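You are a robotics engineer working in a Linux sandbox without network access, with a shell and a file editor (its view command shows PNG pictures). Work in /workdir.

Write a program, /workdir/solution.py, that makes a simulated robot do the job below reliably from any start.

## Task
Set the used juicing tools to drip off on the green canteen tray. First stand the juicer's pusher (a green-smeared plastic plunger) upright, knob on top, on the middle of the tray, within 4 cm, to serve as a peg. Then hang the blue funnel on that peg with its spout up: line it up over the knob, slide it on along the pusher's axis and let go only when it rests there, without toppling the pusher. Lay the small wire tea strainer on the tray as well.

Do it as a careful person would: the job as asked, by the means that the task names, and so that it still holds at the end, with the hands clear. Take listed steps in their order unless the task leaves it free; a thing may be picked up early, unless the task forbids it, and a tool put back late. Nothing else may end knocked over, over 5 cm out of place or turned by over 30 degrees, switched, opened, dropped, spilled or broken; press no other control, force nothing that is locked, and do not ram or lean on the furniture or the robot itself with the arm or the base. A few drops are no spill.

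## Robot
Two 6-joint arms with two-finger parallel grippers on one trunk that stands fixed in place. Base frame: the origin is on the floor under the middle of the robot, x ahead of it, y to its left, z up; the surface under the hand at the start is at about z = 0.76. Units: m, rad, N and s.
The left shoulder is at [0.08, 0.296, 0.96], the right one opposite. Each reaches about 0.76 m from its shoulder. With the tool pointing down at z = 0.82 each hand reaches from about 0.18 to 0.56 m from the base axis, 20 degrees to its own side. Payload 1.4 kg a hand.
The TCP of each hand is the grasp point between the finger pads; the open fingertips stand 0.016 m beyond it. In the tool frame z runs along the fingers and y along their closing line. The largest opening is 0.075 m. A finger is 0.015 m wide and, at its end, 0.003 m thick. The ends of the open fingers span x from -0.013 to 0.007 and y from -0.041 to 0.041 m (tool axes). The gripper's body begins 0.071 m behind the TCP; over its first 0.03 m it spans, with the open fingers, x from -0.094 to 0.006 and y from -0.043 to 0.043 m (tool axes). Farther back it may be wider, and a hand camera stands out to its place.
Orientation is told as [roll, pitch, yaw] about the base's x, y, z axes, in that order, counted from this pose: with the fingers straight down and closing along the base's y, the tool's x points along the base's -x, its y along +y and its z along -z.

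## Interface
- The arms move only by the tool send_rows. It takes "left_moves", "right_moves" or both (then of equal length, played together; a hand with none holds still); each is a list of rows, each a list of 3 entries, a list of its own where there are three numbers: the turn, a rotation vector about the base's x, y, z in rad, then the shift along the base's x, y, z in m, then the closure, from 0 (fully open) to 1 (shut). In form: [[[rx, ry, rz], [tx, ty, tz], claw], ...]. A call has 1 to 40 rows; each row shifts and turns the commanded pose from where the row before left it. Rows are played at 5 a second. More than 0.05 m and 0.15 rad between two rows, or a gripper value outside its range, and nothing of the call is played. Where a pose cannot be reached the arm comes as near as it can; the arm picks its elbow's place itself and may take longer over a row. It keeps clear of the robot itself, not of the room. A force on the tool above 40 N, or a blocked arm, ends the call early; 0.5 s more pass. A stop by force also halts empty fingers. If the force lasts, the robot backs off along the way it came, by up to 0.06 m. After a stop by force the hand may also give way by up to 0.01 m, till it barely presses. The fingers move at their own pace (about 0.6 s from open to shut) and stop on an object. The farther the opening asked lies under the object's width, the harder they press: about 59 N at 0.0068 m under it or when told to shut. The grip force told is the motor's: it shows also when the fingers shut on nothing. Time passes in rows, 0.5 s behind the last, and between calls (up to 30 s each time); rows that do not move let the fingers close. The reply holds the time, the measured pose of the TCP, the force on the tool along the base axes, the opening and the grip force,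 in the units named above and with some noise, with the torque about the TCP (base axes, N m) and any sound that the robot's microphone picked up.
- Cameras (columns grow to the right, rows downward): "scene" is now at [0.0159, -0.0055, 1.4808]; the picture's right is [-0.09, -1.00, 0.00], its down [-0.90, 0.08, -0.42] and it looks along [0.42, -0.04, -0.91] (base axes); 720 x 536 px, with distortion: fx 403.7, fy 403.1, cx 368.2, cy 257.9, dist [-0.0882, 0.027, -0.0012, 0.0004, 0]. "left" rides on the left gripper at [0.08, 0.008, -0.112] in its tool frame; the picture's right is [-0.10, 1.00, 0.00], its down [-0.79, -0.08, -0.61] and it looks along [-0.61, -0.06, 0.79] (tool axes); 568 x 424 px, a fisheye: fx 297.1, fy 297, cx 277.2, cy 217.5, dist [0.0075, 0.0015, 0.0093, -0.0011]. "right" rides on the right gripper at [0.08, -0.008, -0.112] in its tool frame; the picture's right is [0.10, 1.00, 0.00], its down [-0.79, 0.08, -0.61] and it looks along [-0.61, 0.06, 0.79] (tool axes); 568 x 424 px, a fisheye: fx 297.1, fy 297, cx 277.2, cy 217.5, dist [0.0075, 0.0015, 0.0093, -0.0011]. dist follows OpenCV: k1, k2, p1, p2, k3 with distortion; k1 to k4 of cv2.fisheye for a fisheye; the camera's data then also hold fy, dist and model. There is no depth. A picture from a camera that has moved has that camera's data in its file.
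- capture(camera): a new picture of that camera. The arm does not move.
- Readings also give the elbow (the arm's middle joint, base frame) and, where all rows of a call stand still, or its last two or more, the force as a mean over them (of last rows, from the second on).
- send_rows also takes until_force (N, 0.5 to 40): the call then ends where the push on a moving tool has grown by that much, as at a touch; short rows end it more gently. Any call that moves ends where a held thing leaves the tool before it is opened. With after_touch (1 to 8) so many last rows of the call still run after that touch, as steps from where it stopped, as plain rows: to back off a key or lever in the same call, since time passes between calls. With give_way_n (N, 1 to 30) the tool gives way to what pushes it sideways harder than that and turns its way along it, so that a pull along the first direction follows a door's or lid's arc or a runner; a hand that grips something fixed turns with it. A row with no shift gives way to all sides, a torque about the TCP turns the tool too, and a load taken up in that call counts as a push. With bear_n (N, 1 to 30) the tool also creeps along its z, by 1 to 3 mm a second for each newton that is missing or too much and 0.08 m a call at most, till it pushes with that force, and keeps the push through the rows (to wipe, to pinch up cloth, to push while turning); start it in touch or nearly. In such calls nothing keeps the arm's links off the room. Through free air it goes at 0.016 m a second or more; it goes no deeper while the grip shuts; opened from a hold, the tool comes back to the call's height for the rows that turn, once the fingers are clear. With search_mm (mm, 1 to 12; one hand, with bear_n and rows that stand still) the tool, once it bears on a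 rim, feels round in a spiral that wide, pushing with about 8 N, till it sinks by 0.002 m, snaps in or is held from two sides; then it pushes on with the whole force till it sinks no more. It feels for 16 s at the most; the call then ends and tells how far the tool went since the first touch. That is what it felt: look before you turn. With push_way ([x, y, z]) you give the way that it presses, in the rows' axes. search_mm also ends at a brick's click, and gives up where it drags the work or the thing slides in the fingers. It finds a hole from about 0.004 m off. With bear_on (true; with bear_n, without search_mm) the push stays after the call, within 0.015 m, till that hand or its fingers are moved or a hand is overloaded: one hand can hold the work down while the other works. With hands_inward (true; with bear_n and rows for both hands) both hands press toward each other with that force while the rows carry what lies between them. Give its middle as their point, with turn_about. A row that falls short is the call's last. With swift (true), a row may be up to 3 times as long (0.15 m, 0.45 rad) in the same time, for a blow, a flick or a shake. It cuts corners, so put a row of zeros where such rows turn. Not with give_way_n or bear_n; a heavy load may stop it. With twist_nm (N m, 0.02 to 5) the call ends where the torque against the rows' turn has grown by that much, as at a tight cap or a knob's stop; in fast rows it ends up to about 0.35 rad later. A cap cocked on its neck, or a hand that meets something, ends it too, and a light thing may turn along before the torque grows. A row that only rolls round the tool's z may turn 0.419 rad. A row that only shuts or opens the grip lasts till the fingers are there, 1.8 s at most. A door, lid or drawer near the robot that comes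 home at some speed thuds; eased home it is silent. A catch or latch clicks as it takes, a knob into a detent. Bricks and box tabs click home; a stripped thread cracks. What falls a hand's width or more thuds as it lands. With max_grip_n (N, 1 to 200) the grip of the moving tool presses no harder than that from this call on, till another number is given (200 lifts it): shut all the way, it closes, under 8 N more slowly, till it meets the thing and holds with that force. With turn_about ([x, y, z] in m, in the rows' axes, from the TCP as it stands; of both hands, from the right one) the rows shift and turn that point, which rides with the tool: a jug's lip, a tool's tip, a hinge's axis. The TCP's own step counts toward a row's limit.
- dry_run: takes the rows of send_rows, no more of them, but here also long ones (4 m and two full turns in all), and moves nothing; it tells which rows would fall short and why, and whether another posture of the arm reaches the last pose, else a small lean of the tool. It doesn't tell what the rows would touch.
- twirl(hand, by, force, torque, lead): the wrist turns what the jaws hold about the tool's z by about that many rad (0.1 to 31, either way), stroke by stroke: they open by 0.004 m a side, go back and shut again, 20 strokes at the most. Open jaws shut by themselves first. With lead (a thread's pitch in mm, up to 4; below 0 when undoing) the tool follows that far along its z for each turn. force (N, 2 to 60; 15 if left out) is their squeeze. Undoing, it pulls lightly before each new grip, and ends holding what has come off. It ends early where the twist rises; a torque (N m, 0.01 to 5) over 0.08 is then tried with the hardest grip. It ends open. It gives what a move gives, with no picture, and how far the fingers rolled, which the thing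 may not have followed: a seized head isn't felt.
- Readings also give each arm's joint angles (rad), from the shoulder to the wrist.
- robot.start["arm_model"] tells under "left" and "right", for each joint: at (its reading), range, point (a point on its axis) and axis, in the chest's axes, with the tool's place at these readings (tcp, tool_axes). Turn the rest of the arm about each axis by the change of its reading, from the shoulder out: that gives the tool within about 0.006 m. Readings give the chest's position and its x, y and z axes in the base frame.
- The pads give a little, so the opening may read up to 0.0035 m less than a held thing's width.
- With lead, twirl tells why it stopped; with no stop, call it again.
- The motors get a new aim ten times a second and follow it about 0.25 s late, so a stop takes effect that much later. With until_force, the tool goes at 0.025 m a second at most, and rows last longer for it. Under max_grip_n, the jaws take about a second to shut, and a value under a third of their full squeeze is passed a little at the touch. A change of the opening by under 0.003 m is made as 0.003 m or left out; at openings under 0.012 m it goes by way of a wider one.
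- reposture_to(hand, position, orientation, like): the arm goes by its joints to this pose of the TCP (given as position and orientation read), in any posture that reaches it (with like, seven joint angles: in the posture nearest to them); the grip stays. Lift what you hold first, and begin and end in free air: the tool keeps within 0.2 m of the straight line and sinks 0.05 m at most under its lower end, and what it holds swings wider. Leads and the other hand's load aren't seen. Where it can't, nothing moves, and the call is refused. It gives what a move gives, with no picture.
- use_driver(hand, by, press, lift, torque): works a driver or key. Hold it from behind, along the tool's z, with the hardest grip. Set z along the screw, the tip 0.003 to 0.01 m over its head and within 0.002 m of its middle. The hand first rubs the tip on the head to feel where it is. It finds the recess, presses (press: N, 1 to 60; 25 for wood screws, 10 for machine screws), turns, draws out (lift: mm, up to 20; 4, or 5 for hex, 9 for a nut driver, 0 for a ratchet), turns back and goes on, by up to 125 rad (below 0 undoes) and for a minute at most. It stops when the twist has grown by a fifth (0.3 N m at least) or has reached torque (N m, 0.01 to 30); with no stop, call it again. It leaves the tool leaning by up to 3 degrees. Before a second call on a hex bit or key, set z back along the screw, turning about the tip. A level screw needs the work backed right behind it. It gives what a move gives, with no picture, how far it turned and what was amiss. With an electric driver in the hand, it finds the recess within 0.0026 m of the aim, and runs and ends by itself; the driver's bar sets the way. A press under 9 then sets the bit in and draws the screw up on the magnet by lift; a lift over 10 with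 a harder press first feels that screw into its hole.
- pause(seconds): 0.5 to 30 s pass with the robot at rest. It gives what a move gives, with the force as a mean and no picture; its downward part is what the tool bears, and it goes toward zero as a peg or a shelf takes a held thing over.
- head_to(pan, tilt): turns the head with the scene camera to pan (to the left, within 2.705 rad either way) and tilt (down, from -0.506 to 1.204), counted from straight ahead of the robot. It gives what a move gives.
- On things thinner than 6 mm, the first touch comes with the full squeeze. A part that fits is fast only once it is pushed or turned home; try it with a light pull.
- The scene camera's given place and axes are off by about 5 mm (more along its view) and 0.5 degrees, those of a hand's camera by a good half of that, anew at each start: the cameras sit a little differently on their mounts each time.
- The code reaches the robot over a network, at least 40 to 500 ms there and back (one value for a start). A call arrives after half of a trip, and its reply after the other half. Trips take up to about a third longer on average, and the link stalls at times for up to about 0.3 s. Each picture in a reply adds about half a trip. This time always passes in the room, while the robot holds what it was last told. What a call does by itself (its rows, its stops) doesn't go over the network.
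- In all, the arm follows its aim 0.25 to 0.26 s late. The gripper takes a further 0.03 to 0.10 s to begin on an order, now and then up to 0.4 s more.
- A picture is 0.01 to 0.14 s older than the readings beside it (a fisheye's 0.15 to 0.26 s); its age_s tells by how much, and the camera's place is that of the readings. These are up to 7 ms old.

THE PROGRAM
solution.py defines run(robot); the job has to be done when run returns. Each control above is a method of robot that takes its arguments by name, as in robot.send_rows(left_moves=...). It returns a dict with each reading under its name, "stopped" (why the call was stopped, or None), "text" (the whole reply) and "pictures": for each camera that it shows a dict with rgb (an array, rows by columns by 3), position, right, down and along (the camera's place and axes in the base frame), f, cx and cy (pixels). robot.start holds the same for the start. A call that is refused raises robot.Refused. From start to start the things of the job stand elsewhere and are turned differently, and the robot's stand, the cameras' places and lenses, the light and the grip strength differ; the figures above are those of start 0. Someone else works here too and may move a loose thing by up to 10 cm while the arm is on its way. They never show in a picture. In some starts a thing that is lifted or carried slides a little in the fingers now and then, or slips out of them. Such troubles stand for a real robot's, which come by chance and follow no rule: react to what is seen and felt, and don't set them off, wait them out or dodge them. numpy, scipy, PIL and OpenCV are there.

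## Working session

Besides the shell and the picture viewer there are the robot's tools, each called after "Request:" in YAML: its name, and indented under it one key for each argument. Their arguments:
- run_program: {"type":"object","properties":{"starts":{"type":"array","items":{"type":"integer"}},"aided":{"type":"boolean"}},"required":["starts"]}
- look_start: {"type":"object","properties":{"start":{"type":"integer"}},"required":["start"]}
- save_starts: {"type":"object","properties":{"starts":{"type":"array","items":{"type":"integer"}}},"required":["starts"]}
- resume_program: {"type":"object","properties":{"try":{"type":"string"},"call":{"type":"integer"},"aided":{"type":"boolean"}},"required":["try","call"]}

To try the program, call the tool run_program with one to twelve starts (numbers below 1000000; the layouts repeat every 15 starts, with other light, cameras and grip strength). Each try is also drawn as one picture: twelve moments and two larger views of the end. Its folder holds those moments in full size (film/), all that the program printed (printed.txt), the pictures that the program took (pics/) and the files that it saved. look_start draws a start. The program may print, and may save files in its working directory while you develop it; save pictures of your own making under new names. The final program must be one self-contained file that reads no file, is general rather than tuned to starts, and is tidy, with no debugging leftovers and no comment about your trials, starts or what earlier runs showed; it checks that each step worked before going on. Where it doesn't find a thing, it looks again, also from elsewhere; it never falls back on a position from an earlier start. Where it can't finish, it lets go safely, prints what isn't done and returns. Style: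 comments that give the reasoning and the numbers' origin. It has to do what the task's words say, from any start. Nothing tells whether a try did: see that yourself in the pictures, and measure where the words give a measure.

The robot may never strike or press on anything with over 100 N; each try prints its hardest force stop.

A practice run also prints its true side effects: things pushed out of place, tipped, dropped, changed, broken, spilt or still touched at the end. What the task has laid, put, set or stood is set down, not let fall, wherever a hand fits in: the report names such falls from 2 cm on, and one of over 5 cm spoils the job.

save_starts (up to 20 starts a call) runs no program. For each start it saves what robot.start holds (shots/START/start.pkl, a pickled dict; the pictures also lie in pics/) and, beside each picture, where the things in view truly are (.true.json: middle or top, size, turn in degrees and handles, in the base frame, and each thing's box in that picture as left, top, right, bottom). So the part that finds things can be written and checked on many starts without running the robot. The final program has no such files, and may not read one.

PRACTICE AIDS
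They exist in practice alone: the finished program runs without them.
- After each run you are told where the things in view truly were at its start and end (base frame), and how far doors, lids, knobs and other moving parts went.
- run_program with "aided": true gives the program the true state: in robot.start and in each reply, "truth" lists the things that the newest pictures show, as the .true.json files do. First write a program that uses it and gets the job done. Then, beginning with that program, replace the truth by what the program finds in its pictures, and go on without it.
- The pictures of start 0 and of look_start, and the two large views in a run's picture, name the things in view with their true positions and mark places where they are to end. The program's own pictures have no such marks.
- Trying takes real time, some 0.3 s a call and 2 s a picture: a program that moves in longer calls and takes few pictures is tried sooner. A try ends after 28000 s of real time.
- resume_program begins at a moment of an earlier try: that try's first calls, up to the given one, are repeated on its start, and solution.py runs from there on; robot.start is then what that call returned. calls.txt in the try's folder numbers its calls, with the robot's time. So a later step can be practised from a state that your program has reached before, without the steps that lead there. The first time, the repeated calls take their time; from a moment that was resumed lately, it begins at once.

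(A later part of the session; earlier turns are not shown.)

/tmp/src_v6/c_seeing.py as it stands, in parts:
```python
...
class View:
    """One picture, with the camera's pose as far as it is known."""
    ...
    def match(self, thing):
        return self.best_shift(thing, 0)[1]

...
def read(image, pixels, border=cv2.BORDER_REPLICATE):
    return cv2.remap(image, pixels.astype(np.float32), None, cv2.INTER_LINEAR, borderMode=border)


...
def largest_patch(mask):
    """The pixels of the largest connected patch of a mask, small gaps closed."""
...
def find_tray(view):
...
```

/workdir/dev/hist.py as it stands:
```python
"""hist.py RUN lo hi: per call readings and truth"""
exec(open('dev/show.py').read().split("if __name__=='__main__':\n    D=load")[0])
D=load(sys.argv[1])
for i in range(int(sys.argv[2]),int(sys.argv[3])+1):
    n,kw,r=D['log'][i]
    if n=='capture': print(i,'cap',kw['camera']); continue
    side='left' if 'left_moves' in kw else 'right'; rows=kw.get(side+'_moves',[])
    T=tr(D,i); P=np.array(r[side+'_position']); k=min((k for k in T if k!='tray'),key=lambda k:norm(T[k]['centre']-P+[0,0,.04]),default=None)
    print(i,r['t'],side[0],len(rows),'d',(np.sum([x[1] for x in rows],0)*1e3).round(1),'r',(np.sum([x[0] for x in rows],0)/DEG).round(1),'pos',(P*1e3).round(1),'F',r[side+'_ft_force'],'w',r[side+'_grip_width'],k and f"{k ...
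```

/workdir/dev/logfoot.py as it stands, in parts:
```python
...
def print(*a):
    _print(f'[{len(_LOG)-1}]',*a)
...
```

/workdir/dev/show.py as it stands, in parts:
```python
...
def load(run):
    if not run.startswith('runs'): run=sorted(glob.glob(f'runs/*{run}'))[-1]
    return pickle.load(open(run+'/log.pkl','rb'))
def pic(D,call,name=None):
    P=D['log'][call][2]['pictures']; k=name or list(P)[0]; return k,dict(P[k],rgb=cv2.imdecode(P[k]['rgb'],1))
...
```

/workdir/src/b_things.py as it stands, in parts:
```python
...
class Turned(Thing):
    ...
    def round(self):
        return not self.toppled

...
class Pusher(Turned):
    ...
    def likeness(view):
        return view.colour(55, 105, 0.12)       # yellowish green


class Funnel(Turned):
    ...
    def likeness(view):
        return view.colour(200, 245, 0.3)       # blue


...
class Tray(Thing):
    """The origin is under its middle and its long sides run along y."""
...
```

Request:
run_program:
  starts: [75]
  aided: true

```text
start 75: the program ran to its end; ended at 340 s after 236 calls; force stops 0; side effects: none; picture: runs/014_start75/film.png
truly, at the start (base frame, m): juicer pusher middle [0.542, 0.148, 0.833], turned -156.0 degrees; serving tray top [0.39, -0.14, 0.764], turned -90.0 degrees; funnel middle [0.37, 0.17, 0.822], turned -90.0 degrees; tea strainer middle [0.243, 0.203, 0.784], turned 95.0 degrees; right juicer latch middle [0.439, 0.283, 0.89], turned to 0.0 degrees (shut 0.0, open 28.0); juicer strainer middle [0.49, 0.361, 0.889], turned -90.0 degrees; juicer lid middle [0.462, 0.367, 0.947], turned -90.0 degrees; juicer middle [0.484, 0.367, 0.835], turned -90.0 degrees; juicer cord middle [0.632, 0.269, 0.775]; canteen tray middle [0.39, -0.14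, 0.771], turned -90.0 degrees; pulp lump middle [0.358, 0.351, 0.795], turned 160.0 degrees; pulp box middle [0.356, 0.367, 0.805], turned -90.0 degrees; cup sealer middle [0.352, -0.507, 0.97], turned -90.0 degrees; plastic cup middle [0.643, 0.367, 0.823], turned 90.0 degrees; sealer drawer middle [0.316, -0.512, 0.822], slid to 0.0 (shut 0.0, open 0.125); plastic cup middle [0.635, 0.014, 0.884], turned 75.0 degrees
truly, at the end (base frame, m): juicer pusher middle [0.393, -0.145, 0.837], turned -166.0 degrees; serving tray top [0.39, -0.14, 0.764], turned -90.0 degrees; funnel middle [0.383, -0.148, 0.914], turned -161.0 degrees; tea strainer middle [0.355, -0.011, 0.788], turned -150.0 degrees; juicer lid middle [0.462, 0.367, 0.947], turned -90.0 degrees; right juicer latch middle [0.439, 0.283, 0.89], turned to 0.0 degrees (shut 0.0, open 28.0); left juicer latch middle [0.439, 0.451, 0.89], turned to 0.0 degrees (shut 0.0, open 28.0); pulp lump middle [0.358, 0.35, 0.795], turned 161.0 degrees; pulp box middle [0.357, 0.367, 0.805], turned -90.0 degrees; pulp lump middle [0.355, 0.371, 0.791], turned 97.0 degrees; juicer strainer middle [0.49, 0.361, 0.889], turned -90.0 degrees; pulp lump middle [0.359, 0.35, 0.779], turned -38.0 degrees; pulp lump middle [0.358, 0.379, 0.78], turned -88.0 degrees; film roll middle [0.356, -0.512, 1.152], turned to -0.0 degrees (shut 0.0, open 360.0); sealer plate middle [0.341, -0.512, 0.944], slid to -0.0 (shut 0.0, open 0.026); cup sealer middle [0.352, -0.507, 0.97], turned -90.0 degrees
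truly, parts that move: right juicer latch turns from 0 (shut) to 28 (open) degrees: 0 at the start, 0 to 0 on the way, 0 at the end; sealer drawer slides from 0 (shut) to 125 (open) mm: 0 at the start, 0 to 0 on the way, 0 at the end; sealer power switch turns from -10 (shut) to 10 (open) degrees: -10 at the start, -10 to -10 on the way, -10 at the end; film roll turns from 0 (shut) to 360 (open) degrees: -0 at the start, -0 to -0 on the way, -0 at the end; left juicer latch turns from 0 (shut) to 28 (open) degrees: 0 at the start, 0 to 0 on the way, 0 at the end; sealer plate slides from 0 (shut) to 26 (open) mm: -0 at the start, -0 to -0 on the way, -0 at the end; tool drawer slides from 0 (shut) to 340 (open) mm: 0 at the start, 0 to 0 on the way, 0 at the end; golden syrup bottle flip lid turns from 0 (shut) to 150 (open) degrees: -0 at the start, -0 to -0 on the way, -0 at the end
[28] Could not stand the pusher on the middle of the tray yet: something holds the left hand back
[45] Could not stand the pusher on the middle of the tray yet: something holds the left hand back
[109] Could not hang the funnel on the pusher yet: something holds the left hand back
[122] Could not hang the funnel on the pusher yet: something holds the left hand back
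[236] Done: all three tools are on the tray.
```

```bash
cd /workdir; python3 dev/show.py 014_start75 ev 0 125 | grep -v "in hand\|FIT.*follow" | cut -c1-200; python3 dev/hist.py 014_start75 21 28 | cut -c1-200;  python3 dev/hist.py 014_start75 100 109 | cut -c1-200; python3 - <<'E'
exec(open('dev/rig.py').read())
D=load('014_start75'); ims=[]
for c in (6,10):
    p=pic(D,c)[1]; V=View(p); ims.append(np.hstack([p['rgb'][:,:,::-1],np.dstack([0*V.usable,255*Tray.likeness(V),255*Pusher.likeness(V)]).astype(np.uint8)]))
    t=find_tray(V); print(c,t and (t.position,V.match(t)),len(largest_patch(Tray.likeness(V))),len(largest_patch(Pusher.likeness(V))))
cv2.imwrite('dev/m.png',np.vstack(ims))
E
```

```text
12 FIT0 survey f[3, -1, 0] p[4, -1, 0] sup t0.99 f0.93 p0.93 | t0.97 f0.9 p0.92 | t0.99 f0.87 p1.0
12 lid [ 0.317 -1.118] 3002
12 evidence funnel [0.373 0.178 0.76 ] 0 1.44
12 evidence funnel [ 0.618 -0.39   0.76 ] 0 0.38
12 evidence funnel [0.135 0.382 0.76 ] 0 0.12
12 evidence funnel [ 0.171 -0.067  0.76 ] 0 0.1
12 evidence funnel [ 0.181 -0.292  0.76 ] 0 0.15
12 evidence funnel [0.159 0.031 0.76 ] 0 0.14
12 evidence funnel [0.349 0.165 0.801] 118 0.94
12 evidence funnel [ 0.569 -0.385  0.803] 113 0.42
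12 evidence funnel [0.553 0.596 0.808] 118 0.44
12 evidence funnel [ 0.177 -0.063  0.814] 114 0.17
12 evidence funnel [0.165 0.364 0.816] 114 0.29
12 evidence funnel [ 0.199 -0.281  0.814] 113 0.16
12 evidence funnel [ 0.536 -0.3    0.851] 0 0.29
12 evidence funnel [ 0.554 -0.267  0.851] 0 0.36
12 evidence funnel [0.336 0.157 0.851] 0 0.35
12 evidence funnel [0.299 0.026 0.851] 0 0.34
12 evidence funnel [0.512 0.553 0.852] 0 0.44
12 evidence funnel [ 0.144 -0.244  0.852] 0 0.1
12 evidence pusher [0.571 0.506 0.76 ] 0 0.62
12 evidence pusher [0.598 0.522 0.76 ] 0 0.48
12 evidence pusher [0.545 0.146 0.76 ] 0 1.42
12 evidence pusher [0.593 0.054 0.76 ] 0 0.46
12 evidence pusher [0.383 0.267 0.76 ] 0 0.52
12 evidence pusher [0.604 0.318 0.76 ] 0 0.48
12 evidence pusher [0.583 0.199 0.78 ] 85 0.72
12 evidence pusher [0.758 0.009 0.769] 79 0.65
12 evidence pusher [0.397 0.097 0.779] 84 0.66
12 evidence pusher [0.713 0.132 0.796] 76 0.68
12 evidence pusher [0.333 0.232 0.776] 87 0.5
12 evidence pusher [0.564 0.137 0.778] 83 0.64
12 evidence strainer [0.83  0.176 0.76 ] 0 -0.05
12 evidence strainer [0.241 0.246 0.76 ] 0 0.98
12 evidence strainer [0.486 0.087 0.76 ] 0 0.66
12 evidence strainer [0.31  0.361 0.76 ] 0 0.31
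12 evidence strainer [ 0.202 -0.146  0.76 ] 0 0.62
12 evidence strainer [0.891 0.609 0.76 ] 0 0.44
13 route [[0.24, 0.22, 1.06]] 0.027 0.03
15 route [[0.27, -0.12, 1.07]] 0.03 0.03
20 FIT1 survey t[5, 0, 0] f[5, 0, 0] p[5, 0, 0] s[3, 0, 0] sup t0.93 f0.9 p0.96 s0.43 | t0.99 f0.97 p0.95 s0.82 | t1.0 f0.96 p0.97 s0.87
20 evidence strainer [0.241 0.249 0.76 ] 0 1.12
20 evidence strainer [ 0.228 -0.038  0.76 ] 0 0.43
20 evidence strainer [0.191 0.493 0.76 ] 0 0.7
20 evidence strainer [0.376 0.621 0.76 ] 0 0.35
20 evidence strainer [0.496 0.24  0.76 ] 0 0.4
20 evidence strainer [0.329 0.375 0.76 ] 0 0.64
20 plan left pusher 0.033 site [0.   0.   0.14] lean 50 z [ 0.38 -0.66 -0.64] x [-0.32  0.56 -0.77] 36
20 route [[0.526, 0.184, 0.961]] 0.027 0.03
23 FIT2 watch pusher f[5, 0, 0] p[3, 0, 0] s[3, 0, 0] sup t0.84 f0.08 p0.99
23 match 0.8 shift 0.002
29 route [[0.25, 0.35, 1.07]] 0.027 0.03
31 route [[0.24, -0.24, 1.07]] 0.03 0.03
36 FIT3 survey f[3, -1, 0] p[4, 0, 0] s[3, -1, 0] sup t0.97 f0.92 p0.94 s0.61 | t0.99 f0.89 p0.95 s0.8 | t0.99 f0.84 p0.68 s0.88
36 evidence funnel [0.373 0.179 0.76 ] 0 1.45
36 evidence pusher [0.546 0.148 0.76 ] 0 1.38
36 evidence strainer [0.241 0.247 0.76 ] 0 1.04
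36 plan left pusher 0.059 site [0.   0.   0.14] lean 50 z [ 0.49 -0.59 -0.64] x [-0.41  0.49 -0.77] 36
36 route [[0.519, 0.18, 0.961]] 0.028 0.03
39 FIT4 watch pusher f[3, -1, 0] p[2, -1, 0] s[3, -1, 0] sup t0.97 p0.84
39 match 0.65 shift 0.002
46 route [[0.22, 0.33, 1.02]] 0.03 0.03
51 FIT5 survey f[3, -2, 0] p[3, -2, 0] s[3, -3, 0] sup t0.94 f0.92 p0.96 s0.55 | t1.0 f0.95 p0.7 s0.81 | t0.99 f0.86 p0.68 s0.82
51 evidence funnel [0.373 0.178 0.76 ] 0 1.45
51 evidence pusher [0.544 0.146 0.76 ] 0 1.35
51 evidence strainer [0.243 0.244 0.76 ] 0 0.92
51 plan left pusher 0.047 site [0.   0.   0.14] lean 45 z [ 0.54 -0.45 -0.71] x [-0.54  0.45 -0.71] 36
51 route [[0.515, 0.171, 0.961]] 0.03 0.03
54 FIT6 watch pusher f[3, -2, 0] p[2, -1, 0] s[3, -3, 0] sup t0.97 p0.98
54 match 0.74 shift 0.001
56 FIT7 watch pusher f[3, -2, 0] p[3, -1, 0] s[3, -3, 0] sup t0.95 p0.99
56 match 0.76 shift 0.0
58 FIT8 watch pusher f[3, -2, 0] p[3, -1, 0] s[3, -3, 0] sup t0.92 p1.0
58 match 0.74 shift 0.0
60 FIT9 watch pusher f[3, -2, 0] p[3, -1, 0] s[3, -3, 0] sup t0.92 p0.89
60 match 0.65 shift 0.0
61 width 0.0306
64 place 0.031 [ 0.     0.     0.004  0.     0.    -0.175]
64 route [[0.495, 0.097, 0.969], [0.394, -0.091, 0.952], [0.394, -0.141, 0.952]] 0.029 0.03
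90 lowered -2.0 after 9 p[0.392, -0.144, 0.837]1
94 rests True [ 2.6 -4.8 -0.8 -0.7 -0.6 -0.2]
97 route [[0.25, 0.35, 1.07]] 0.025 0.03
102 FIT13 survey f[2, -3, 0] p[3, -3, 0] s[2, -4, 0] sup t0.97 f0.92 p0.95 s0.62 | t1.0 f0.91 p1.0 s0.84 | t0.99 f0.86 p0.89 s0.87
102 evidence funnel [0.373 0.178 0.76 ] 0 1.45
102 evidence pusher [ 0.397 -0.148  0.764] 0 1.33
102 evidence strainer [0.241 0.245 0.76 ] 0 1.04
102 plan left funnel 0.041 site [0.    0.    0.093] lean 55 z [ 0.28 -0.77 -0.57] x [-0.2   0.54 -0.82] 36
102 route [[0.357, 0.22, 0.94]] 0.026 0.03
105 FIT14 watch funnel f[2, -6, 0] p[3, -3, 0] s[2, -4, 0] sup t0.99 f0.99 p0.85 s0.26
105 match 0.84 shift 0.003
110 route [[0.25, 0.35, 1.07]] 0.025 0.03
115 FIT15 survey f[1, -4, 0] p[2, -3, 0] s[1, -4, 0] sup t0.94 f0.94 p0.95 s0.62 | t1.0 f0.93 p0.98 s0.79 | t0.99 f0.86 p0.89 s0.85
115 evidence funnel [0.371 0.177 0.76 ] 0 1.45
115 evidence pusher [ 0.397 -0.148  0.764] 0 1.35
115 evidence strainer [0.24  0.244 0.76 ] 0 0.98
115 plan left funnel 0.04 site [0.    0.    0.093] lean 55 z [ 0.14 -0.81 -0.57] x [-0.1   0.56 -0.82] 36
115 route [[0.363, 0.221, 0.94]] 0.027 0.03
118 FIT16 watch funnel f[2, -7, 0] p[2, -3, 0] s[1, -4, 0] sup t0.8 f0.9 p0.9 s0.86
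118 match 0.72 shift 0.003
123 route [[0.22, 0.33, 1.02]] 0.029 0.03
21 46.6 l 16 d [ 287.7  -35.4 -103.5] r [-18.3 -33.4 -68.3] pos [519.8 189.6 960.5] F [-5.3, -1.0, 0.1] w 0.075 p[0.542, 0.148, 0.833] 0 
22 48.0 l 3 d [0. 0. 0.] r [0. 0. 0.] pos [520.4 189.3 961.2] F [-3.2, -1.5, 0.7] w 0.059 p[0.542, 0.148, 0.833] 0 
23 cap left
24 50.1 l 5 d [  9.2 -19.  -19.8] r [ 1.7 -1.4  0.3] pos [530.6 186.4 953.3] F [-2.1, 3.6, 8.6] w 0.059 p[0.542, 0.148, 0.833] 0 
25 51.7 l 5 d [ -0.9 -17.  -12. ] r [-2.  -0.  -2.3] pos [533.6 186.6 951.3] F [-0.9, 6.9, 16.3] w 0.059 p[0.542, 0.148, 0.833] 0 
26 53.7 l 7 d [ 3.5 33.3 25.4] r [0. 0. 0.] pos [525.3 185.7 959.9] F [-7.5, -3.2, 3.9] w 0.059 p[0.542, 0.148, 0.833] 0 
27 54.9 l 3 d [0. 0. 0.] r [0. 0. 0.] pos [525.3 185.7 960. ] F [-6.8, -3.1, 2.7] w 0.059 p[0.542, 0.148, 0.833] 0 
28 57.1 l 8 d [-13.   28.2  49.9] r [0. 0. 0.] pos [510.1 208.1 985.9] F [-0.4, -0.9, -3.1] w 0.059 p[0.542, 0.148, 0.833] 0 
100 cap scene
101 cap left
102 cap right
103 160.1 l 12 d [ 115.7 -111.  -144. ] r [-23.9 -24.7 -43.8] pos [364.7 227.6 937.9] F [-1.7, 0.0, 0.9] w 0.075 f[0.37, 0.17, 0.822] 0 
104 161.5 l 3 d [0. 0. 0.] r [0. 0. 0.] pos [364.6 227.6 938. ] F [0.2, -1.2, 1.3] w 0.044 f[0.37, 0.17, 0.822] 0 
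105 cap left
106 163.7 l 6 d [ -3.2 -23.6 -29.9] r [ 0.4 -0.4 -1.3] pos [369.9 213.  916.9] F [-1.0, 3.2, 11.1] w 0.044 f[0.37, 0.17, 0.822] 0 
107 165.1 l 4 d [ 9.8 10.8  9. ] r [0. 0. 0.] pos [368.  215.  919.1] F [-5.4, -3.1, 6.1] w 0.044 f[0.37, 0.17, 0.822] 0 
108 166.3 l 3 d [0. 0. 0.] r [0. 0. 0.] pos [368.  215.  919.2] F [-6.3, -3.0, 5.1] w 0.044 f[0.37, 0.17, 0.822] 0 
109 168.5 l 8 d [-11.2  30.3  50. ] r [0. 0. 0.] pos [358.7 241.8 959.4] F [0.4, -1.1, -2.9] w 0.044 f[0.37, 0.17, 0.822] 0 
6 None 2391 919
10 (array([ 0.39444858, -0.14203199,  0.7600003 ]), np.float32(0.76300883)) 13552 3002
```

View /workdir/dev/m.png

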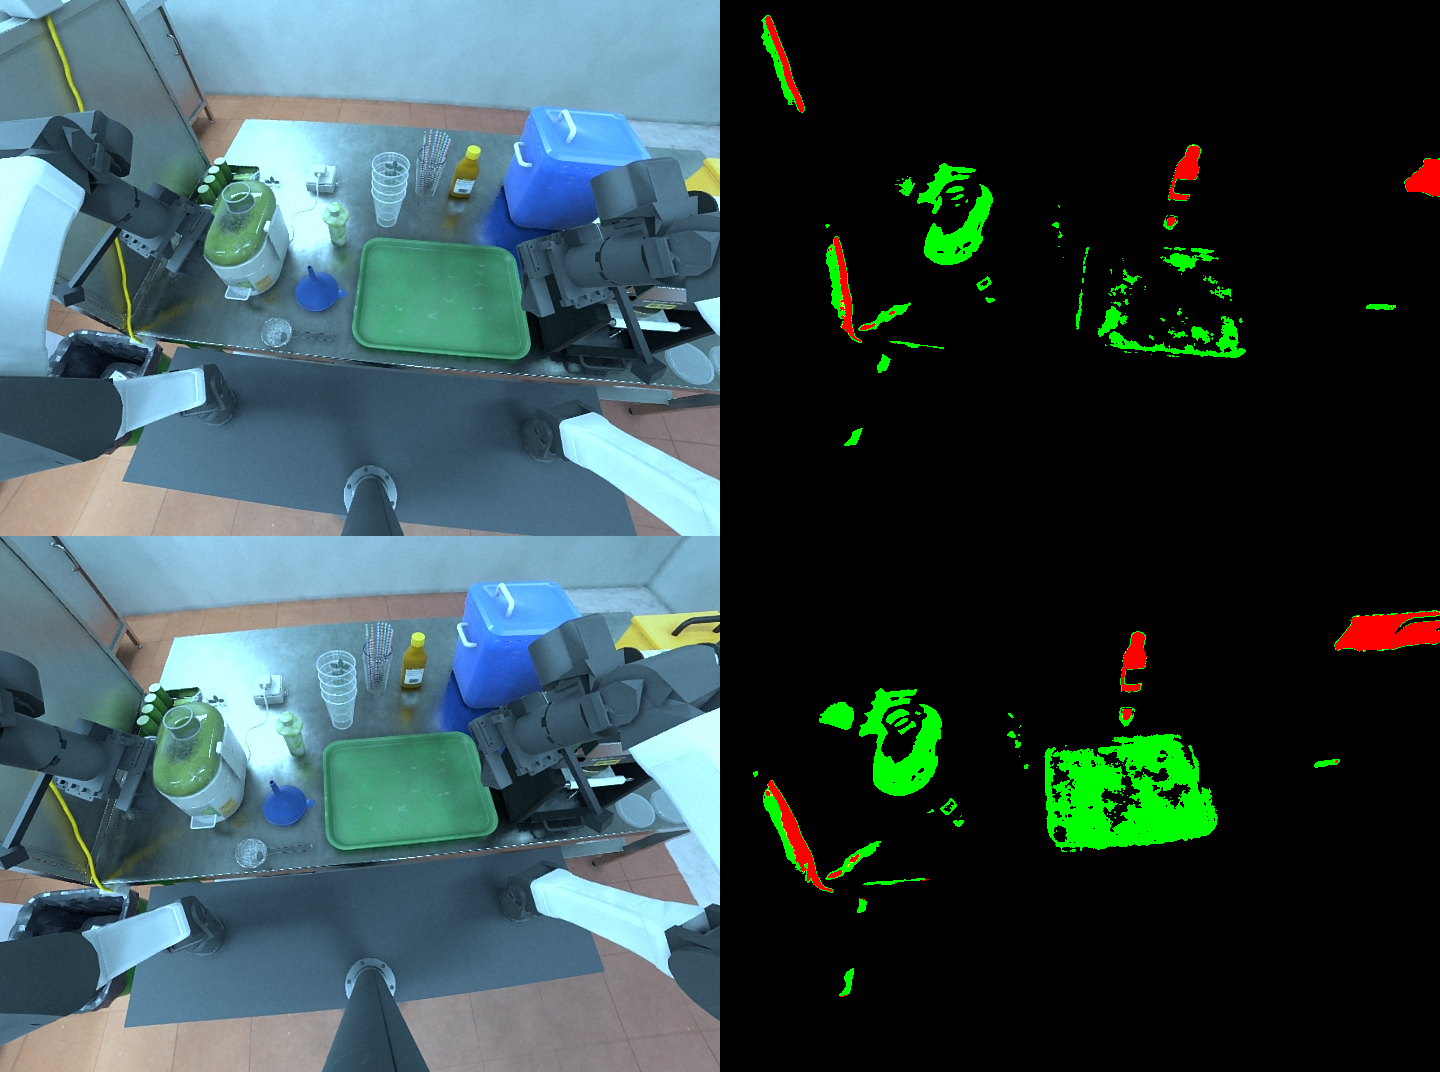

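Request:
save_starts:
  starts: [1000,1001,1002,1003,1004,1005,1006,1007,1008,1009,1010,1011,1012,1013,1014,1015,1016,1017,1018,1019]

```text
shots/1000: start.pkl, pics/000_scene.true.json, pics/000_right.true.json, pics/000_left.true.json
shots/1001: start.pkl, pics/000_scene.true.json, pics/000_right.true.json, pics/000_left.true.json
shots/1002: start.pkl, pics/000_scene.true.json, pics/000_right.true.json, pics/000_left.true.json
shots/1003: start.pkl, pics/000_scene.true.json, pics/000_right.true.json, pics/000_left.true.json
shots/1004: start.pkl, pics/000_scene.true.json, pics/000_right.true.json, pics/000_left.true.json
shots/1005: start.pkl, pics/000_scene.true.json, pics/000_right.true.json, pics/000_left.true.json
shots/1006: start.pkl, pics/000_scene.true.json, pics/000_right.true.json, pics/000_left.true.json
shots/1007: start.pkl, pics/000_scene.true.json, pics/000_right.true.json, pics/000_left.true.json
shots/1008: start.pkl, pics/000_scene.true.json, pics/000_right.true.json, pics/000_left.true.json
shots/1009: start.pkl, pics/000_scene.true.json, pics/000_right.true.json, pics/000_left.true.json
shots/1010: start.pkl, pics/000_scene.true.json, pics/000_right.true.json, pics/000_left.true.json
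shots/1011: start.pkl, pics/000_scene.true.json, pics/000_right.true.json, pics/000_left.true.json
shots/1012: start.pkl, pics/000_scene.true.json, pics/000_right.true.json, pics/000_left.true.json
shots/1013: start.pkl, pics/000_scene.true.json, pics/000_right.true.json, pics/000_left.true.json
shots/1014: start.pkl, pics/000_scene.true.json, pics/000_right.true.json, pics/000_left.true.json
shots/1015: start.pkl, pics/000_scene.true.json, pics/000_right.true.json, pics/000_left.true.json
shots/1016: start.pkl, pics/000_scene.true.json, pics/000_right.true.json, pics/000_left.true.json
shots/1017: start.pkl, pics/000_scene.true.json, pics/000_right.true.json, pics/000_left.true.json
shots/1018: start.pkl, pics/000_scene.true.json, pics/000_right.true.json, pics/000_left.true.json
shots/1019: start.pkl, pics/000_scene.true.json, pics/000_right.true.json, pics/000_left.true.json
```

```bash
cd /workdir; ls shots | wc -l; ls shots/1000 shots/1000/pics
```

```text
35
shots/1000:
pics
start.pkl

shots/1000/pics:
000_left.json
000_left.png
000_left.true.json
000_right.json
000_right.png
000_right.true.json
000_scene.json
000_scene.png
000_scene.true.json
```

Request:
save_starts:
  starts: [1020,1021,1022,1023,1024,1025,1026,1027,1028,1029,1030,1031,1032,1033,1034,1035,1036,1037,1038,1039]

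```text
shots/1020: start.pkl, pics/000_scene.true.json, pics/000_right.true.json, pics/000_left.true.json
shots/1021: start.pkl, pics/000_scene.true.json, pics/000_right.true.json, pics/000_left.true.json
shots/1022: start.pkl, pics/000_scene.true.json, pics/000_right.true.json, pics/000_left.true.json
shots/1023: start.pkl, pics/000_scene.true.json, pics/000_right.true.json, pics/000_left.true.json
shots/1024: start.pkl, pics/000_scene.true.json, pics/000_right.true.json, pics/000_left.true.json
shots/1025: start.pkl, pics/000_scene.true.json, pics/000_right.true.json, pics/000_left.true.json
shots/1026: start.pkl, pics/000_scene.true.json, pics/000_right.true.json, pics/000_left.true.json
shots/1027: start.pkl, pics/000_scene.true.json, pics/000_right.true.json, pics/000_left.true.json
shots/1028: start.pkl, pics/000_scene.true.json, pics/000_right.true.json, pics/000_left.true.json
shots/1029: start.pkl, pics/000_scene.true.json, pics/000_right.true.json, pics/000_left.true.json
shots/1030: start.pkl, pics/000_scene.true.json, pics/000_right.true.json, pics/000_left.true.json
shots/1031: start.pkl, pics/000_scene.true.json, pics/000_right.true.json, pics/000_left.true.json
shots/1032: start.pkl, pics/000_scene.true.json, pics/000_right.true.json, pics/000_left.true.json
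shots/1033: start.pkl, pics/000_scene.true.json, pics/000_right.true.json, pics/000_left.true.json
shots/1034: start.pkl, pics/000_scene.true.json, pics/000_right.true.json, pics/000_left.true.json
shots/1035: start.pkl, pics/000_scene.true.json, pics/000_right.true.json, pics/000_left.true.json
shots/1036: start.pkl, pics/000_scene.true.json, pics/000_right.true.json, pics/000_left.true.json
shots/1037: start.pkl, pics/000_scene.true.json, pics/000_right.true.json, pics/000_left.true.json
shots/1038: start.pkl, pics/000_scene.true.json, pics/000_right.true.json, pics/000_left.true.json
shots/1039: start.pkl, pics/000_scene.true.json, pics/000_right.true.json, pics/000_left.true.json
```

Request:
save_starts:
  starts: [1040,1041,1042,1043,1044,1045,1046,1047,1048,1049,1050,1051,1052,1053,1054,1055,1056,1057,1058,1059]

```text
shots/1040: start.pkl, pics/000_scene.true.json, pics/000_right.true.json, pics/000_left.true.json
shots/1041: start.pkl, pics/000_scene.true.json, pics/000_right.true.json, pics/000_left.true.json
shots/1042: start.pkl, pics/000_scene.true.json, pics/000_right.true.json, pics/000_left.true.json
shots/1043: start.pkl, pics/000_scene.true.json, pics/000_right.true.json, pics/000_left.true.json
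shots/1044: start.pkl, pics/000_scene.true.json, pics/000_right.true.json, pics/000_left.true.json
shots/1045: start.pkl, pics/000_scene.true.json, pics/000_right.true.json, pics/000_left.true.json
shots/1046: start.pkl, pics/000_scene.true.json, pics/000_right.true.json, pics/000_left.true.json
shots/1047: start.pkl, pics/000_scene.true.json, pics/000_right.true.json, pics/000_left.true.json
shots/1048: start.pkl, pics/000_scene.true.json, pics/000_right.true.json, pics/000_left.true.json
shots/1049: start.pkl, pics/000_scene.true.json, pics/000_right.true.json, pics/000_left.true.json
shots/1050: start.pkl, pics/000_scene.true.json, pics/000_right.true.json, pics/000_left.true.json
shots/1051: start.pkl, pics/000_scene.true.json, pics/000_right.true.json, pics/000_left.true.json
shots/1052: start.pkl, pics/000_scene.true.json, pics/000_right.true.json, pics/000_left.true.json
shots/1053: start.pkl, pics/000_scene.true.json, pics/000_right.true.json, pics/000_left.true.json
shots/1054: start.pkl, pics/000_scene.true.json, pics/000_right.true.json, pics/000_left.true.json
shots/1055: start.pkl, pics/000_scene.true.json, pics/000_right.true.json, pics/000_left.true.json
shots/1056: start.pkl, pics/000_scene.true.json, pics/000_right.true.json, pics/000_left.true.json
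shots/1057: start.pkl, pics/000_scene.true.json, pics/000_right.true.json, pics/000_left.true.json
shots/1058: start.pkl, pics/000_scene.true.json, pics/000_right.true.json, pics/000_left.true.json
shots/1059: start.pkl, pics/000_scene.true.json, pics/000_right.true.json, pics/000_left.true.json
```

Request:
save_starts:
  starts: [1060,1061,1062,1063,1064,1065,1066,1067,1068,1069,1070,1071,1072,1073,1074,1075,1076,1077,1078,1079]

```text
shots/1060: start.pkl, pics/000_scene.true.json, pics/000_right.true.json, pics/000_left.true.json
shots/1061: start.pkl, pics/000_scene.true.json, pics/000_right.true.json, pics/000_left.true.json
shots/1062: start.pkl, pics/000_scene.true.json, pics/000_right.true.json, pics/000_left.true.json
shots/1063: start.pkl, pics/000_scene.true.json, pics/000_right.true.json, pics/000_left.true.json
shots/1064: start.pkl, pics/000_scene.true.json, pics/000_right.true.json, pics/000_left.true.json
shots/1065: start.pkl, pics/000_scene.true.json, pics/000_right.true.json, pics/000_left.true.json
shots/1066: start.pkl, pics/000_scene.true.json, pics/000_right.true.json, pics/000_left.true.json
shots/1067: start.pkl, pics/000_scene.true.json, pics/000_right.true.json, pics/000_left.true.json
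shots/1068: start.pkl, pics/000_scene.true.json, pics/000_right.true.json, pics/000_left.true.json
shots/1069: start.pkl, pics/000_scene.true.json, pics/000_right.true.json, pics/000_left.true.json
shots/1070: start.pkl, pics/000_scene.true.json, pics/000_right.true.json, pics/000_left.true.json
shots/1071: start.pkl, pics/000_scene.true.json, pics/000_right.true.json, pics/000_left.true.json
shots/1072: start.pkl, pics/000_scene.true.json, pics/000_right.true.json, pics/000_left.true.json
shots/1073: start.pkl, pics/000_scene.true.json, pics/000_right.true.json, pics/000_left.true.json
shots/1074: start.pkl, pics/000_scene.true.json, pics/000_right.true.json, pics/000_left.true.json
shots/1075: start.pkl, pics/000_scene.true.json, pics/000_right.true.json, pics/000_left.true.json
shots/1076: start.pkl, pics/000_scene.true.json, pics/000_right.true.json, pics/000_left.true.json
shots/1077: start.pkl, pics/000_scene.true.json, pics/000_right.true.json, pics/000_left.true.json
shots/1078: start.pkl, pics/000_scene.true.json, pics/000_right.true.json, pics/000_left.true.json
shots/1079: start.pkl, pics/000_scene.true.json, pics/000_right.true.json, pics/000_left.true.json
```

Request:
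save_starts:
  starts: [1080,1081,1082,1083,1084,1085,1086,1087,1088,1089,1090,1091,1092,1093,1094,1095,1096,1097,1098,1099]

```text
shots/1080: start.pkl, pics/000_scene.true.json, pics/000_right.true.json, pics/000_left.true.json
shots/1081: start.pkl, pics/000_scene.true.json, pics/000_right.true.json, pics/000_left.true.json
shots/1082: start.pkl, pics/000_scene.true.json, pics/000_right.true.json, pics/000_left.true.json
shots/1083: start.pkl, pics/000_scene.true.json, pics/000_right.true.json, pics/000_left.true.json
shots/1084: start.pkl, pics/000_scene.true.json, pics/000_right.true.json, pics/000_left.true.json
shots/1085: start.pkl, pics/000_scene.true.json, pics/000_right.true.json, pics/000_left.true.json
shots/1086: start.pkl, pics/000_scene.true.json, pics/000_right.true.json, pics/000_left.true.json
shots/1087: start.pkl, pics/000_scene.true.json, pics/000_right.true.json, pics/000_left.true.json
shots/1088: start.pkl, pics/000_scene.true.json, pics/000_right.true.json, pics/000_left.true.json
shots/1089: start.pkl, pics/000_scene.true.json, pics/000_right.true.json, pics/000_left.true.json
shots/1090: start.pkl, pics/000_scene.true.json, pics/000_right.true.json, pics/000_left.true.json
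shots/1091: start.pkl, pics/000_scene.true.json, pics/000_right.true.json, pics/000_left.true.json
shots/1092: start.pkl, pics/000_scene.true.json, pics/000_right.true.json, pics/000_left.true.json
shots/1093: start.pkl, pics/000_scene.true.json, pics/000_right.true.json, pics/000_left.true.json
shots/1094: start.pkl, pics/000_scene.true.json, pics/000_right.true.json, pics/000_left.true.json
shots/1095: start.pkl, pics/000_scene.true.json, pics/000_right.true.json, pics/000_left.true.json
shots/1096: start.pkl, pics/000_scene.true.json, pics/000_right.true.json, pics/000_left.true.json
shots/1097: start.pkl, pics/000_scene.true.json, pics/000_right.true.json, pics/000_left.true.json
shots/1098: start.pkl, pics/000_scene.true.json, pics/000_right.true.json, pics/000_left.true.json
shots/1099: start.pkl, pics/000_scene.true.json, pics/000_right.true.json, pics/000_left.true.json
```

```bash
cd /workdir; cat > dev/cast.py <<'E'
import cv2,glob,numpy as np
files=sorted(glob.glob('shots/1???/pics/000_*.png')+glob.glob('runs/0*/pics/000_*.png'))
seen={}
for f in files:
    key=(f.split('/')[1].split('start')[-1],f.split('_')[-1][:-4]); seen[key]=f
rows=[]
for key,f in seen.items():
    rgb=cv2.imread(f)[::2,::2,::-1].astype(np.float32).reshape(-1,3)/255
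    top,low=rgb.max(1),rgb.min(1); ok=(top>.15)&(top<.9)
    ch=rgb[ok]/rgb[ok].mean(1,keepdims=True)
    old=np.median(ch[(low>.75*top)[ok]],0); allm=np.median(ch,0); c=allm
    for _ in range(3):
        b=ch/c; c=np.median(ch[b.min(1)>.85*b.max(1)],0)
    rows.append((c.min()/c.max(),key,c.round(2),old.round(2),allm.round(2),np.median(top).round(2),(top>.98).mean().round(2),f))
rows.sort(key=lambda r:r[0])
for r in rows[:14]: print(round(r[0],2),*r[1:7])
print(len(rows),np.percentile([r[0] for r in rows],[1,5,25,50,75]).round(2))
print('brightness',np.percentile([r[5] for r in rows],[0,1,5,50,95,99,100]),'clipped',np.percentile([r[6] for r in rows],[50,95,99,100]))
print('old err',np.percentile([np.abs(r[3]/r[2]-1).max() for r in rows],[50,90,95,99,100]).round(3),'median err',np.percentile([np.abs(r[4]/r[2]-1).max() for r in rows],[50,90,95,99,100]).round(3))
import pickle; pickle.dump(rows,open('/tmp/casts.pkl','wb'))
E
python3 dev/cast.py
```

```text
0.58 ('34', 'right') [0.99 1.27 0.74] [1.13 1.01 0.86] [1.03 1.18 0.77] 0.4 0.0
0.6 ('1089', 'right') [0.77 1.29 0.94] [0.9  1.03 1.07] [0.79 1.22 0.97] 0.42 0.0
0.6 ('75', 'scene') [0.73 1.05 1.21] [1.05 0.99 0.97] [0.75 1.04 1.19] 0.55 0.09
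0.63 ('1046', 'right') [0.81 1.27 0.92] [0.93 1.03 1.04] [0.83 1.21 0.95] 0.36 0.0
0.64 ('1055', 'right') [0.9  1.28 0.82] [1.04 1.02 0.93] [0.93 1.2  0.85] 0.45 0.01
0.64 ('1042', 'right') [0.93 1.26 0.81] [1.07 1.01 0.92] [0.95 1.2  0.83] 0.38 0.0
0.64 ('19', 'right') [0.91 1.28 0.82] [1.05 1.02 0.93] [0.94 1.19 0.85] 0.43 0.0
0.64 ('35', 'right') [0.82 1.28 0.9 ] [0.96 1.02 1.02] [0.84 1.22 0.92] 0.36 0.0
0.64 ('1001', 'right') [0.81 1.25 0.94] [0.93 1.   1.06] [0.83 1.18 0.97] 0.39 0.01
0.65 ('46', 'right') [0.9  1.27 0.82] [1.04 1.01 0.94] [0.94 1.19 0.86] 0.44 0.01
0.65 ('11', 'right') [0.83 1.28 0.9 ] [0.96 1.02 1.02] [0.85 1.21 0.93] 0.45 0.01
0.65 ('14', 'right') [0.9  1.27 0.82] [1.03 1.03 0.93] [0.92 1.21 0.85] 0.39 0.0
0.65 ('1085', 'right') [0.87 1.29 0.84] [1.01 1.03 0.95] [0.89 1.24 0.86] 0.34 0.0
0.65 ('1070', 'right') [0.89 1.28 0.83] [1.03 1.02 0.94] [0.92 1.21 0.86] 0.39 0.0
561 [0.64 0.66 0.79 0.92 0.96]
brightness [0.28       0.30000001 0.33000001 0.40000001 0.51999998 0.56
 0.80000001] clipped [0.   0.06 0.08 0.31]
old err [0.01  0.2   0.203 0.206 0.438] median err [0.021 0.056 0.063 0.072 0.09 ]
```

```bash
cd /workdir; python3 - <<'E'
import pickle,numpy as np,cv2
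rows=pickle.load(open('/tmp/casts.pkl','rb'))
R=[r for r in rows if r[1][1]!='right' or not(r[2][1]>1.08*max(r[2][0],r[2][2]))]
for r in R[:14]: print(round(r[0],2),*r[1:7])
print(len(R),np.percentile([r[0] for r in R],[1,5,25,50,75]).round(2))
B=sorted(rows,key=lambda r:-r[6])[:4]+sorted(rows,key=lambda r:r[5])[:2]
for r in B: print(*r[1:7])
ims=[cv2.resize(cv2.imread(r[7]),(426,318)) for r in R[:6]+B]
for im,r in zip(ims,R[:6]+B): cv2.putText(im,' '.join(r[1]),(5,15),0,.5,(0,255,255))
cv2.imwrite('dev/m.png',np.vstack([np.hstack(ims[i:i+4]) for i in (0,4,8)]))
E
```

```text
0.6 ('75', 'scene') [0.73 1.05 1.21] [1.05 0.99 0.97] [0.75 1.04 1.19] 0.55 0.09
0.75 ('1016', 'left') [1.15 0.99 0.86] [1.13 0.99 0.88] [1.15 0.99 0.85] 0.39 0.0
0.79 ('63', 'left') [1.12 1.   0.88] [1.11 1.   0.89] [1.12 1.   0.87] 0.41 0.01
0.79 ('78', 'left') [1.1  1.03 0.87] [1.09 1.02 0.88] [1.11 1.02 0.86] 0.33 0.0
0.8 ('1047', 'left') [1.1  1.01 0.89] [1.1  1.01 0.89] [1.11 1.01 0.87] 0.32 0.0
0.83 ('1013', 'left') [1.1  1.   0.91] [1.09 1.   0.91] [1.1 1.  0.9] 0.4 0.02
0.83 ('77', 'left') [1.09 1.01 0.9 ] [1.08 1.01 0.91] [1.09 1.01 0.89] 0.33 0.0
0.83 ('4', 'left') [1.08 1.01 0.9 ] [1.08 1.01 0.9 ] [1.08 1.01 0.89] 0.36 0.0
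0.83 ('1015', 'left') [1.09 1.01 0.9 ] [1.09 1.01 0.91] [1.09 1.01 0.89] 0.43 0.0
0.83 ('1055', 'left') [1.08 1.02 0.9 ] [1.08 1.02 0.9 ] [1.08 1.02 0.89] 0.42 0.0
0.83 ('1056', 'left') [1.08 1.02 0.9 ] [1.08 1.02 0.9 ] [1.09 1.02 0.88] 0.37 0.0
0.84 ('1053', 'left') [1.09 0.99 0.91] [1.09 0.99 0.92] [1.1  0.99 0.9 ] 0.4 0.01
0.84 ('54', 'left') [1.09 1.   0.91] [1.09 1.   0.91] [1.09 1.   0.9 ] 0.36 0.01
0.84 ('34', 'left') [1.07 1.03 0.9 ] [1.07 1.03 0.9 ] [1.07 1.03 0.89] 0.37 0.0
424 [0.81 0.84 0.9  0.94 0.97]
('9', 'scene') [1.02 1.   0.97] [1.02 1.   0.97] [1.02 1.01 0.95] 0.8 0.31
('50', 'scene') [1.   1.   0.98] [1.01 1.   0.98] [1.   1.01 0.96] 0.51 0.11
('1093', 'scene') [1.   1.01 0.98] [1.   1.01 0.98] [1.   1.01 0.98] 0.62 0.1
('75', 'scene') [0.73 1.05 1.21] [1.05 0.99 0.97] [0.75 1.04 1.19] 0.55 0.09
('14', 'left') [1.06 1.02 0.92] [1.06 1.02 0.92] [1.07 1.02 0.9 ] 0.28 0.0
('83', 'left') [1.04 1.01 0.95] [1.04 1.01 0.95] [1.04 1.01 0.94] 0.28 0.0
```

View /workdir/dev/m.png

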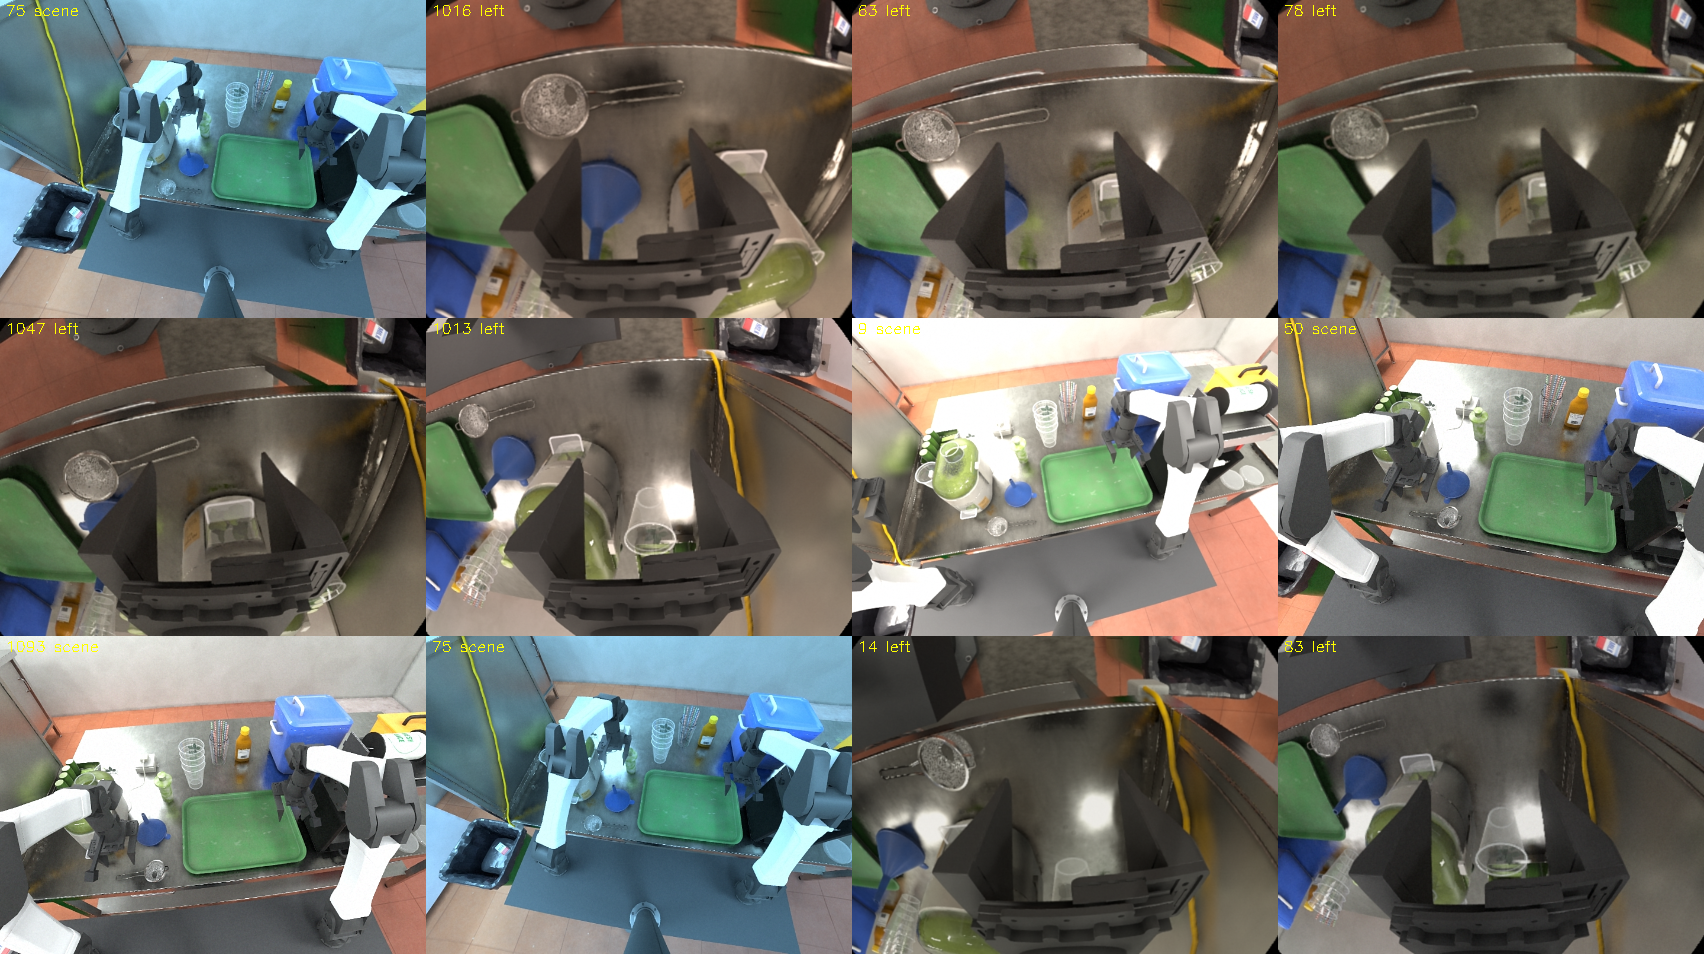

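```bash
cd /workdir; cat > dev/cast2.py <<'E'
import cv2,glob,numpy as np,random
random.seed(0)
files=glob.glob('runs/01[234]*/pics/*.png'); random.shuffle(files); files=files[:900]+glob.glob('shots/10[0-4]?/pics/000_*.png')
rows=[]
for f in files:
    rgb=cv2.imread(f)[::2,::2,::-1].astype(np.float32).reshape(-1,3)/255
    top,low=rgb.max(1),rgb.min(1); ok=(top>.15)&(top<.9); r,g,b=rgb.T
    ch=rgb/(rgb.mean(1,keepdims=True)+1e-9)
    old=np.median(ch[(low>.75*top)&ok],0); sel=ok&(np.abs(2*g-r-b)<.3*g); new=np.median(ch[sel],0)
    rows.append((np.abs(new/old-1).max(),f,old.round(2),new.round(2),sel.mean().round(2),2*new[1]/(new[0]+new[2])))
rows.sort(key=lambda r:-r[0]); k=0
for r in rows:
    if 'start75' in r[1] and 'scene' in r[1] and k>2: continue
    print(round(r[0],3),*r[1:5]); k+=1
    if k>10: break
print(np.percentile([r[0] for r in rows],[50,90,95]).round(3),np.percentile([r[5] for r in rows],[0,1,50,99,100]).round(3),min(r[4] for r in rows))
E
python3 dev/cast2.py; python3 - <<'E'
exec(open('dev/show.py').read().split("if __name__=='__main__':\n    D=load")[0])
import glob
for run in sorted(glob.glob('runs/01[012]*')):
    print([t[4:] for c,t in load(run)['ev'] if t.startswith('lid')],end=' ')
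E
```

```text
0.303 runs/013_start75/pics/112_scene.png [1.05 0.99 0.96] [0.74 1.04 1.21] 0.74
0.302 runs/014_start75/pics/261_scene.png [1.06 0.99 0.96] [0.74 1.04 1.21] 0.75
0.302 runs/013_start75/pics/008_scene.png [1.06 0.99 0.96] [0.74 1.04 1.21] 0.74
0.03 shots/1016/pics/000_left.png [1.13 0.99 0.88] [1.15 0.99 0.86] 0.7
0.013 shots/1047/pics/000_scene.png [1.07 1.   0.92] [1.08 1.   0.91] 0.7
0.013 runs/012_start68/pics/222_scene.png [1.04 1.   0.96] [1.05 1.   0.95] 0.72
0.012 runs/012_start68/pics/195_scene.png [1.04 1.   0.96] [1.05 1.   0.95] 0.71
0.012 runs/012_start69/pics/174_left.png [1.01 1.02 0.96] [1.02 1.01 0.96] 0.46
0.012 shots/1019/pics/000_left.png [1.08 1.   0.92] [1.08 1.   0.91] 0.79
0.012 shots/1047/pics/000_left.png [1.1  1.01 0.89] [1.11 1.01 0.88] 0.71
0.012 runs/013_start76/pics/158_left.png [1.   1.02 0.98] [1.01 1.01 0.97] 0.85
[0.002 0.007 0.008] [0.982 0.99  1.013 1.07  1.073] 0.2
['[-0.062  0.436] 8385'] ['[-0.047  0.447] 12244'] ['[-0.045  0.447] 11044'] ['[-0.053  0.434] 15515'] ['[-0.051  0.434] 12200'] ['[-0.052  0.434] 11461'] ['[-0.023  0.432] 7755'] ['[-0.051  0.432] 11658'] ['[-0.052  0.435] 9246'] ['[-0.05   0.437] 13977'] ['[-0.047  0.435] 9193'] ['[-0.052  0.437] 11253'] ['[-0.05   0.438] 9351'] ['[-0.053  0.434] 10915'] ['[-0.057  0.438] 9306'] ['[-0.053  0.437] 8429'] ['[-0.055  0.436] 7037'] ['[-0.045  0.434] 9512'] ['[-0.052  0.432] 8114'] ['[-0.052  0.434] 11587'] ['[-0.057  0.434] 10655'] ['[-0.031  0.433] 8759'] ['[-0.049  0.434] 8445'] ['[-0.051  0.437] 12215'] ['[-0.046  0.433] 13591'] ['[-0.053  0.433] 11224'] 
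```

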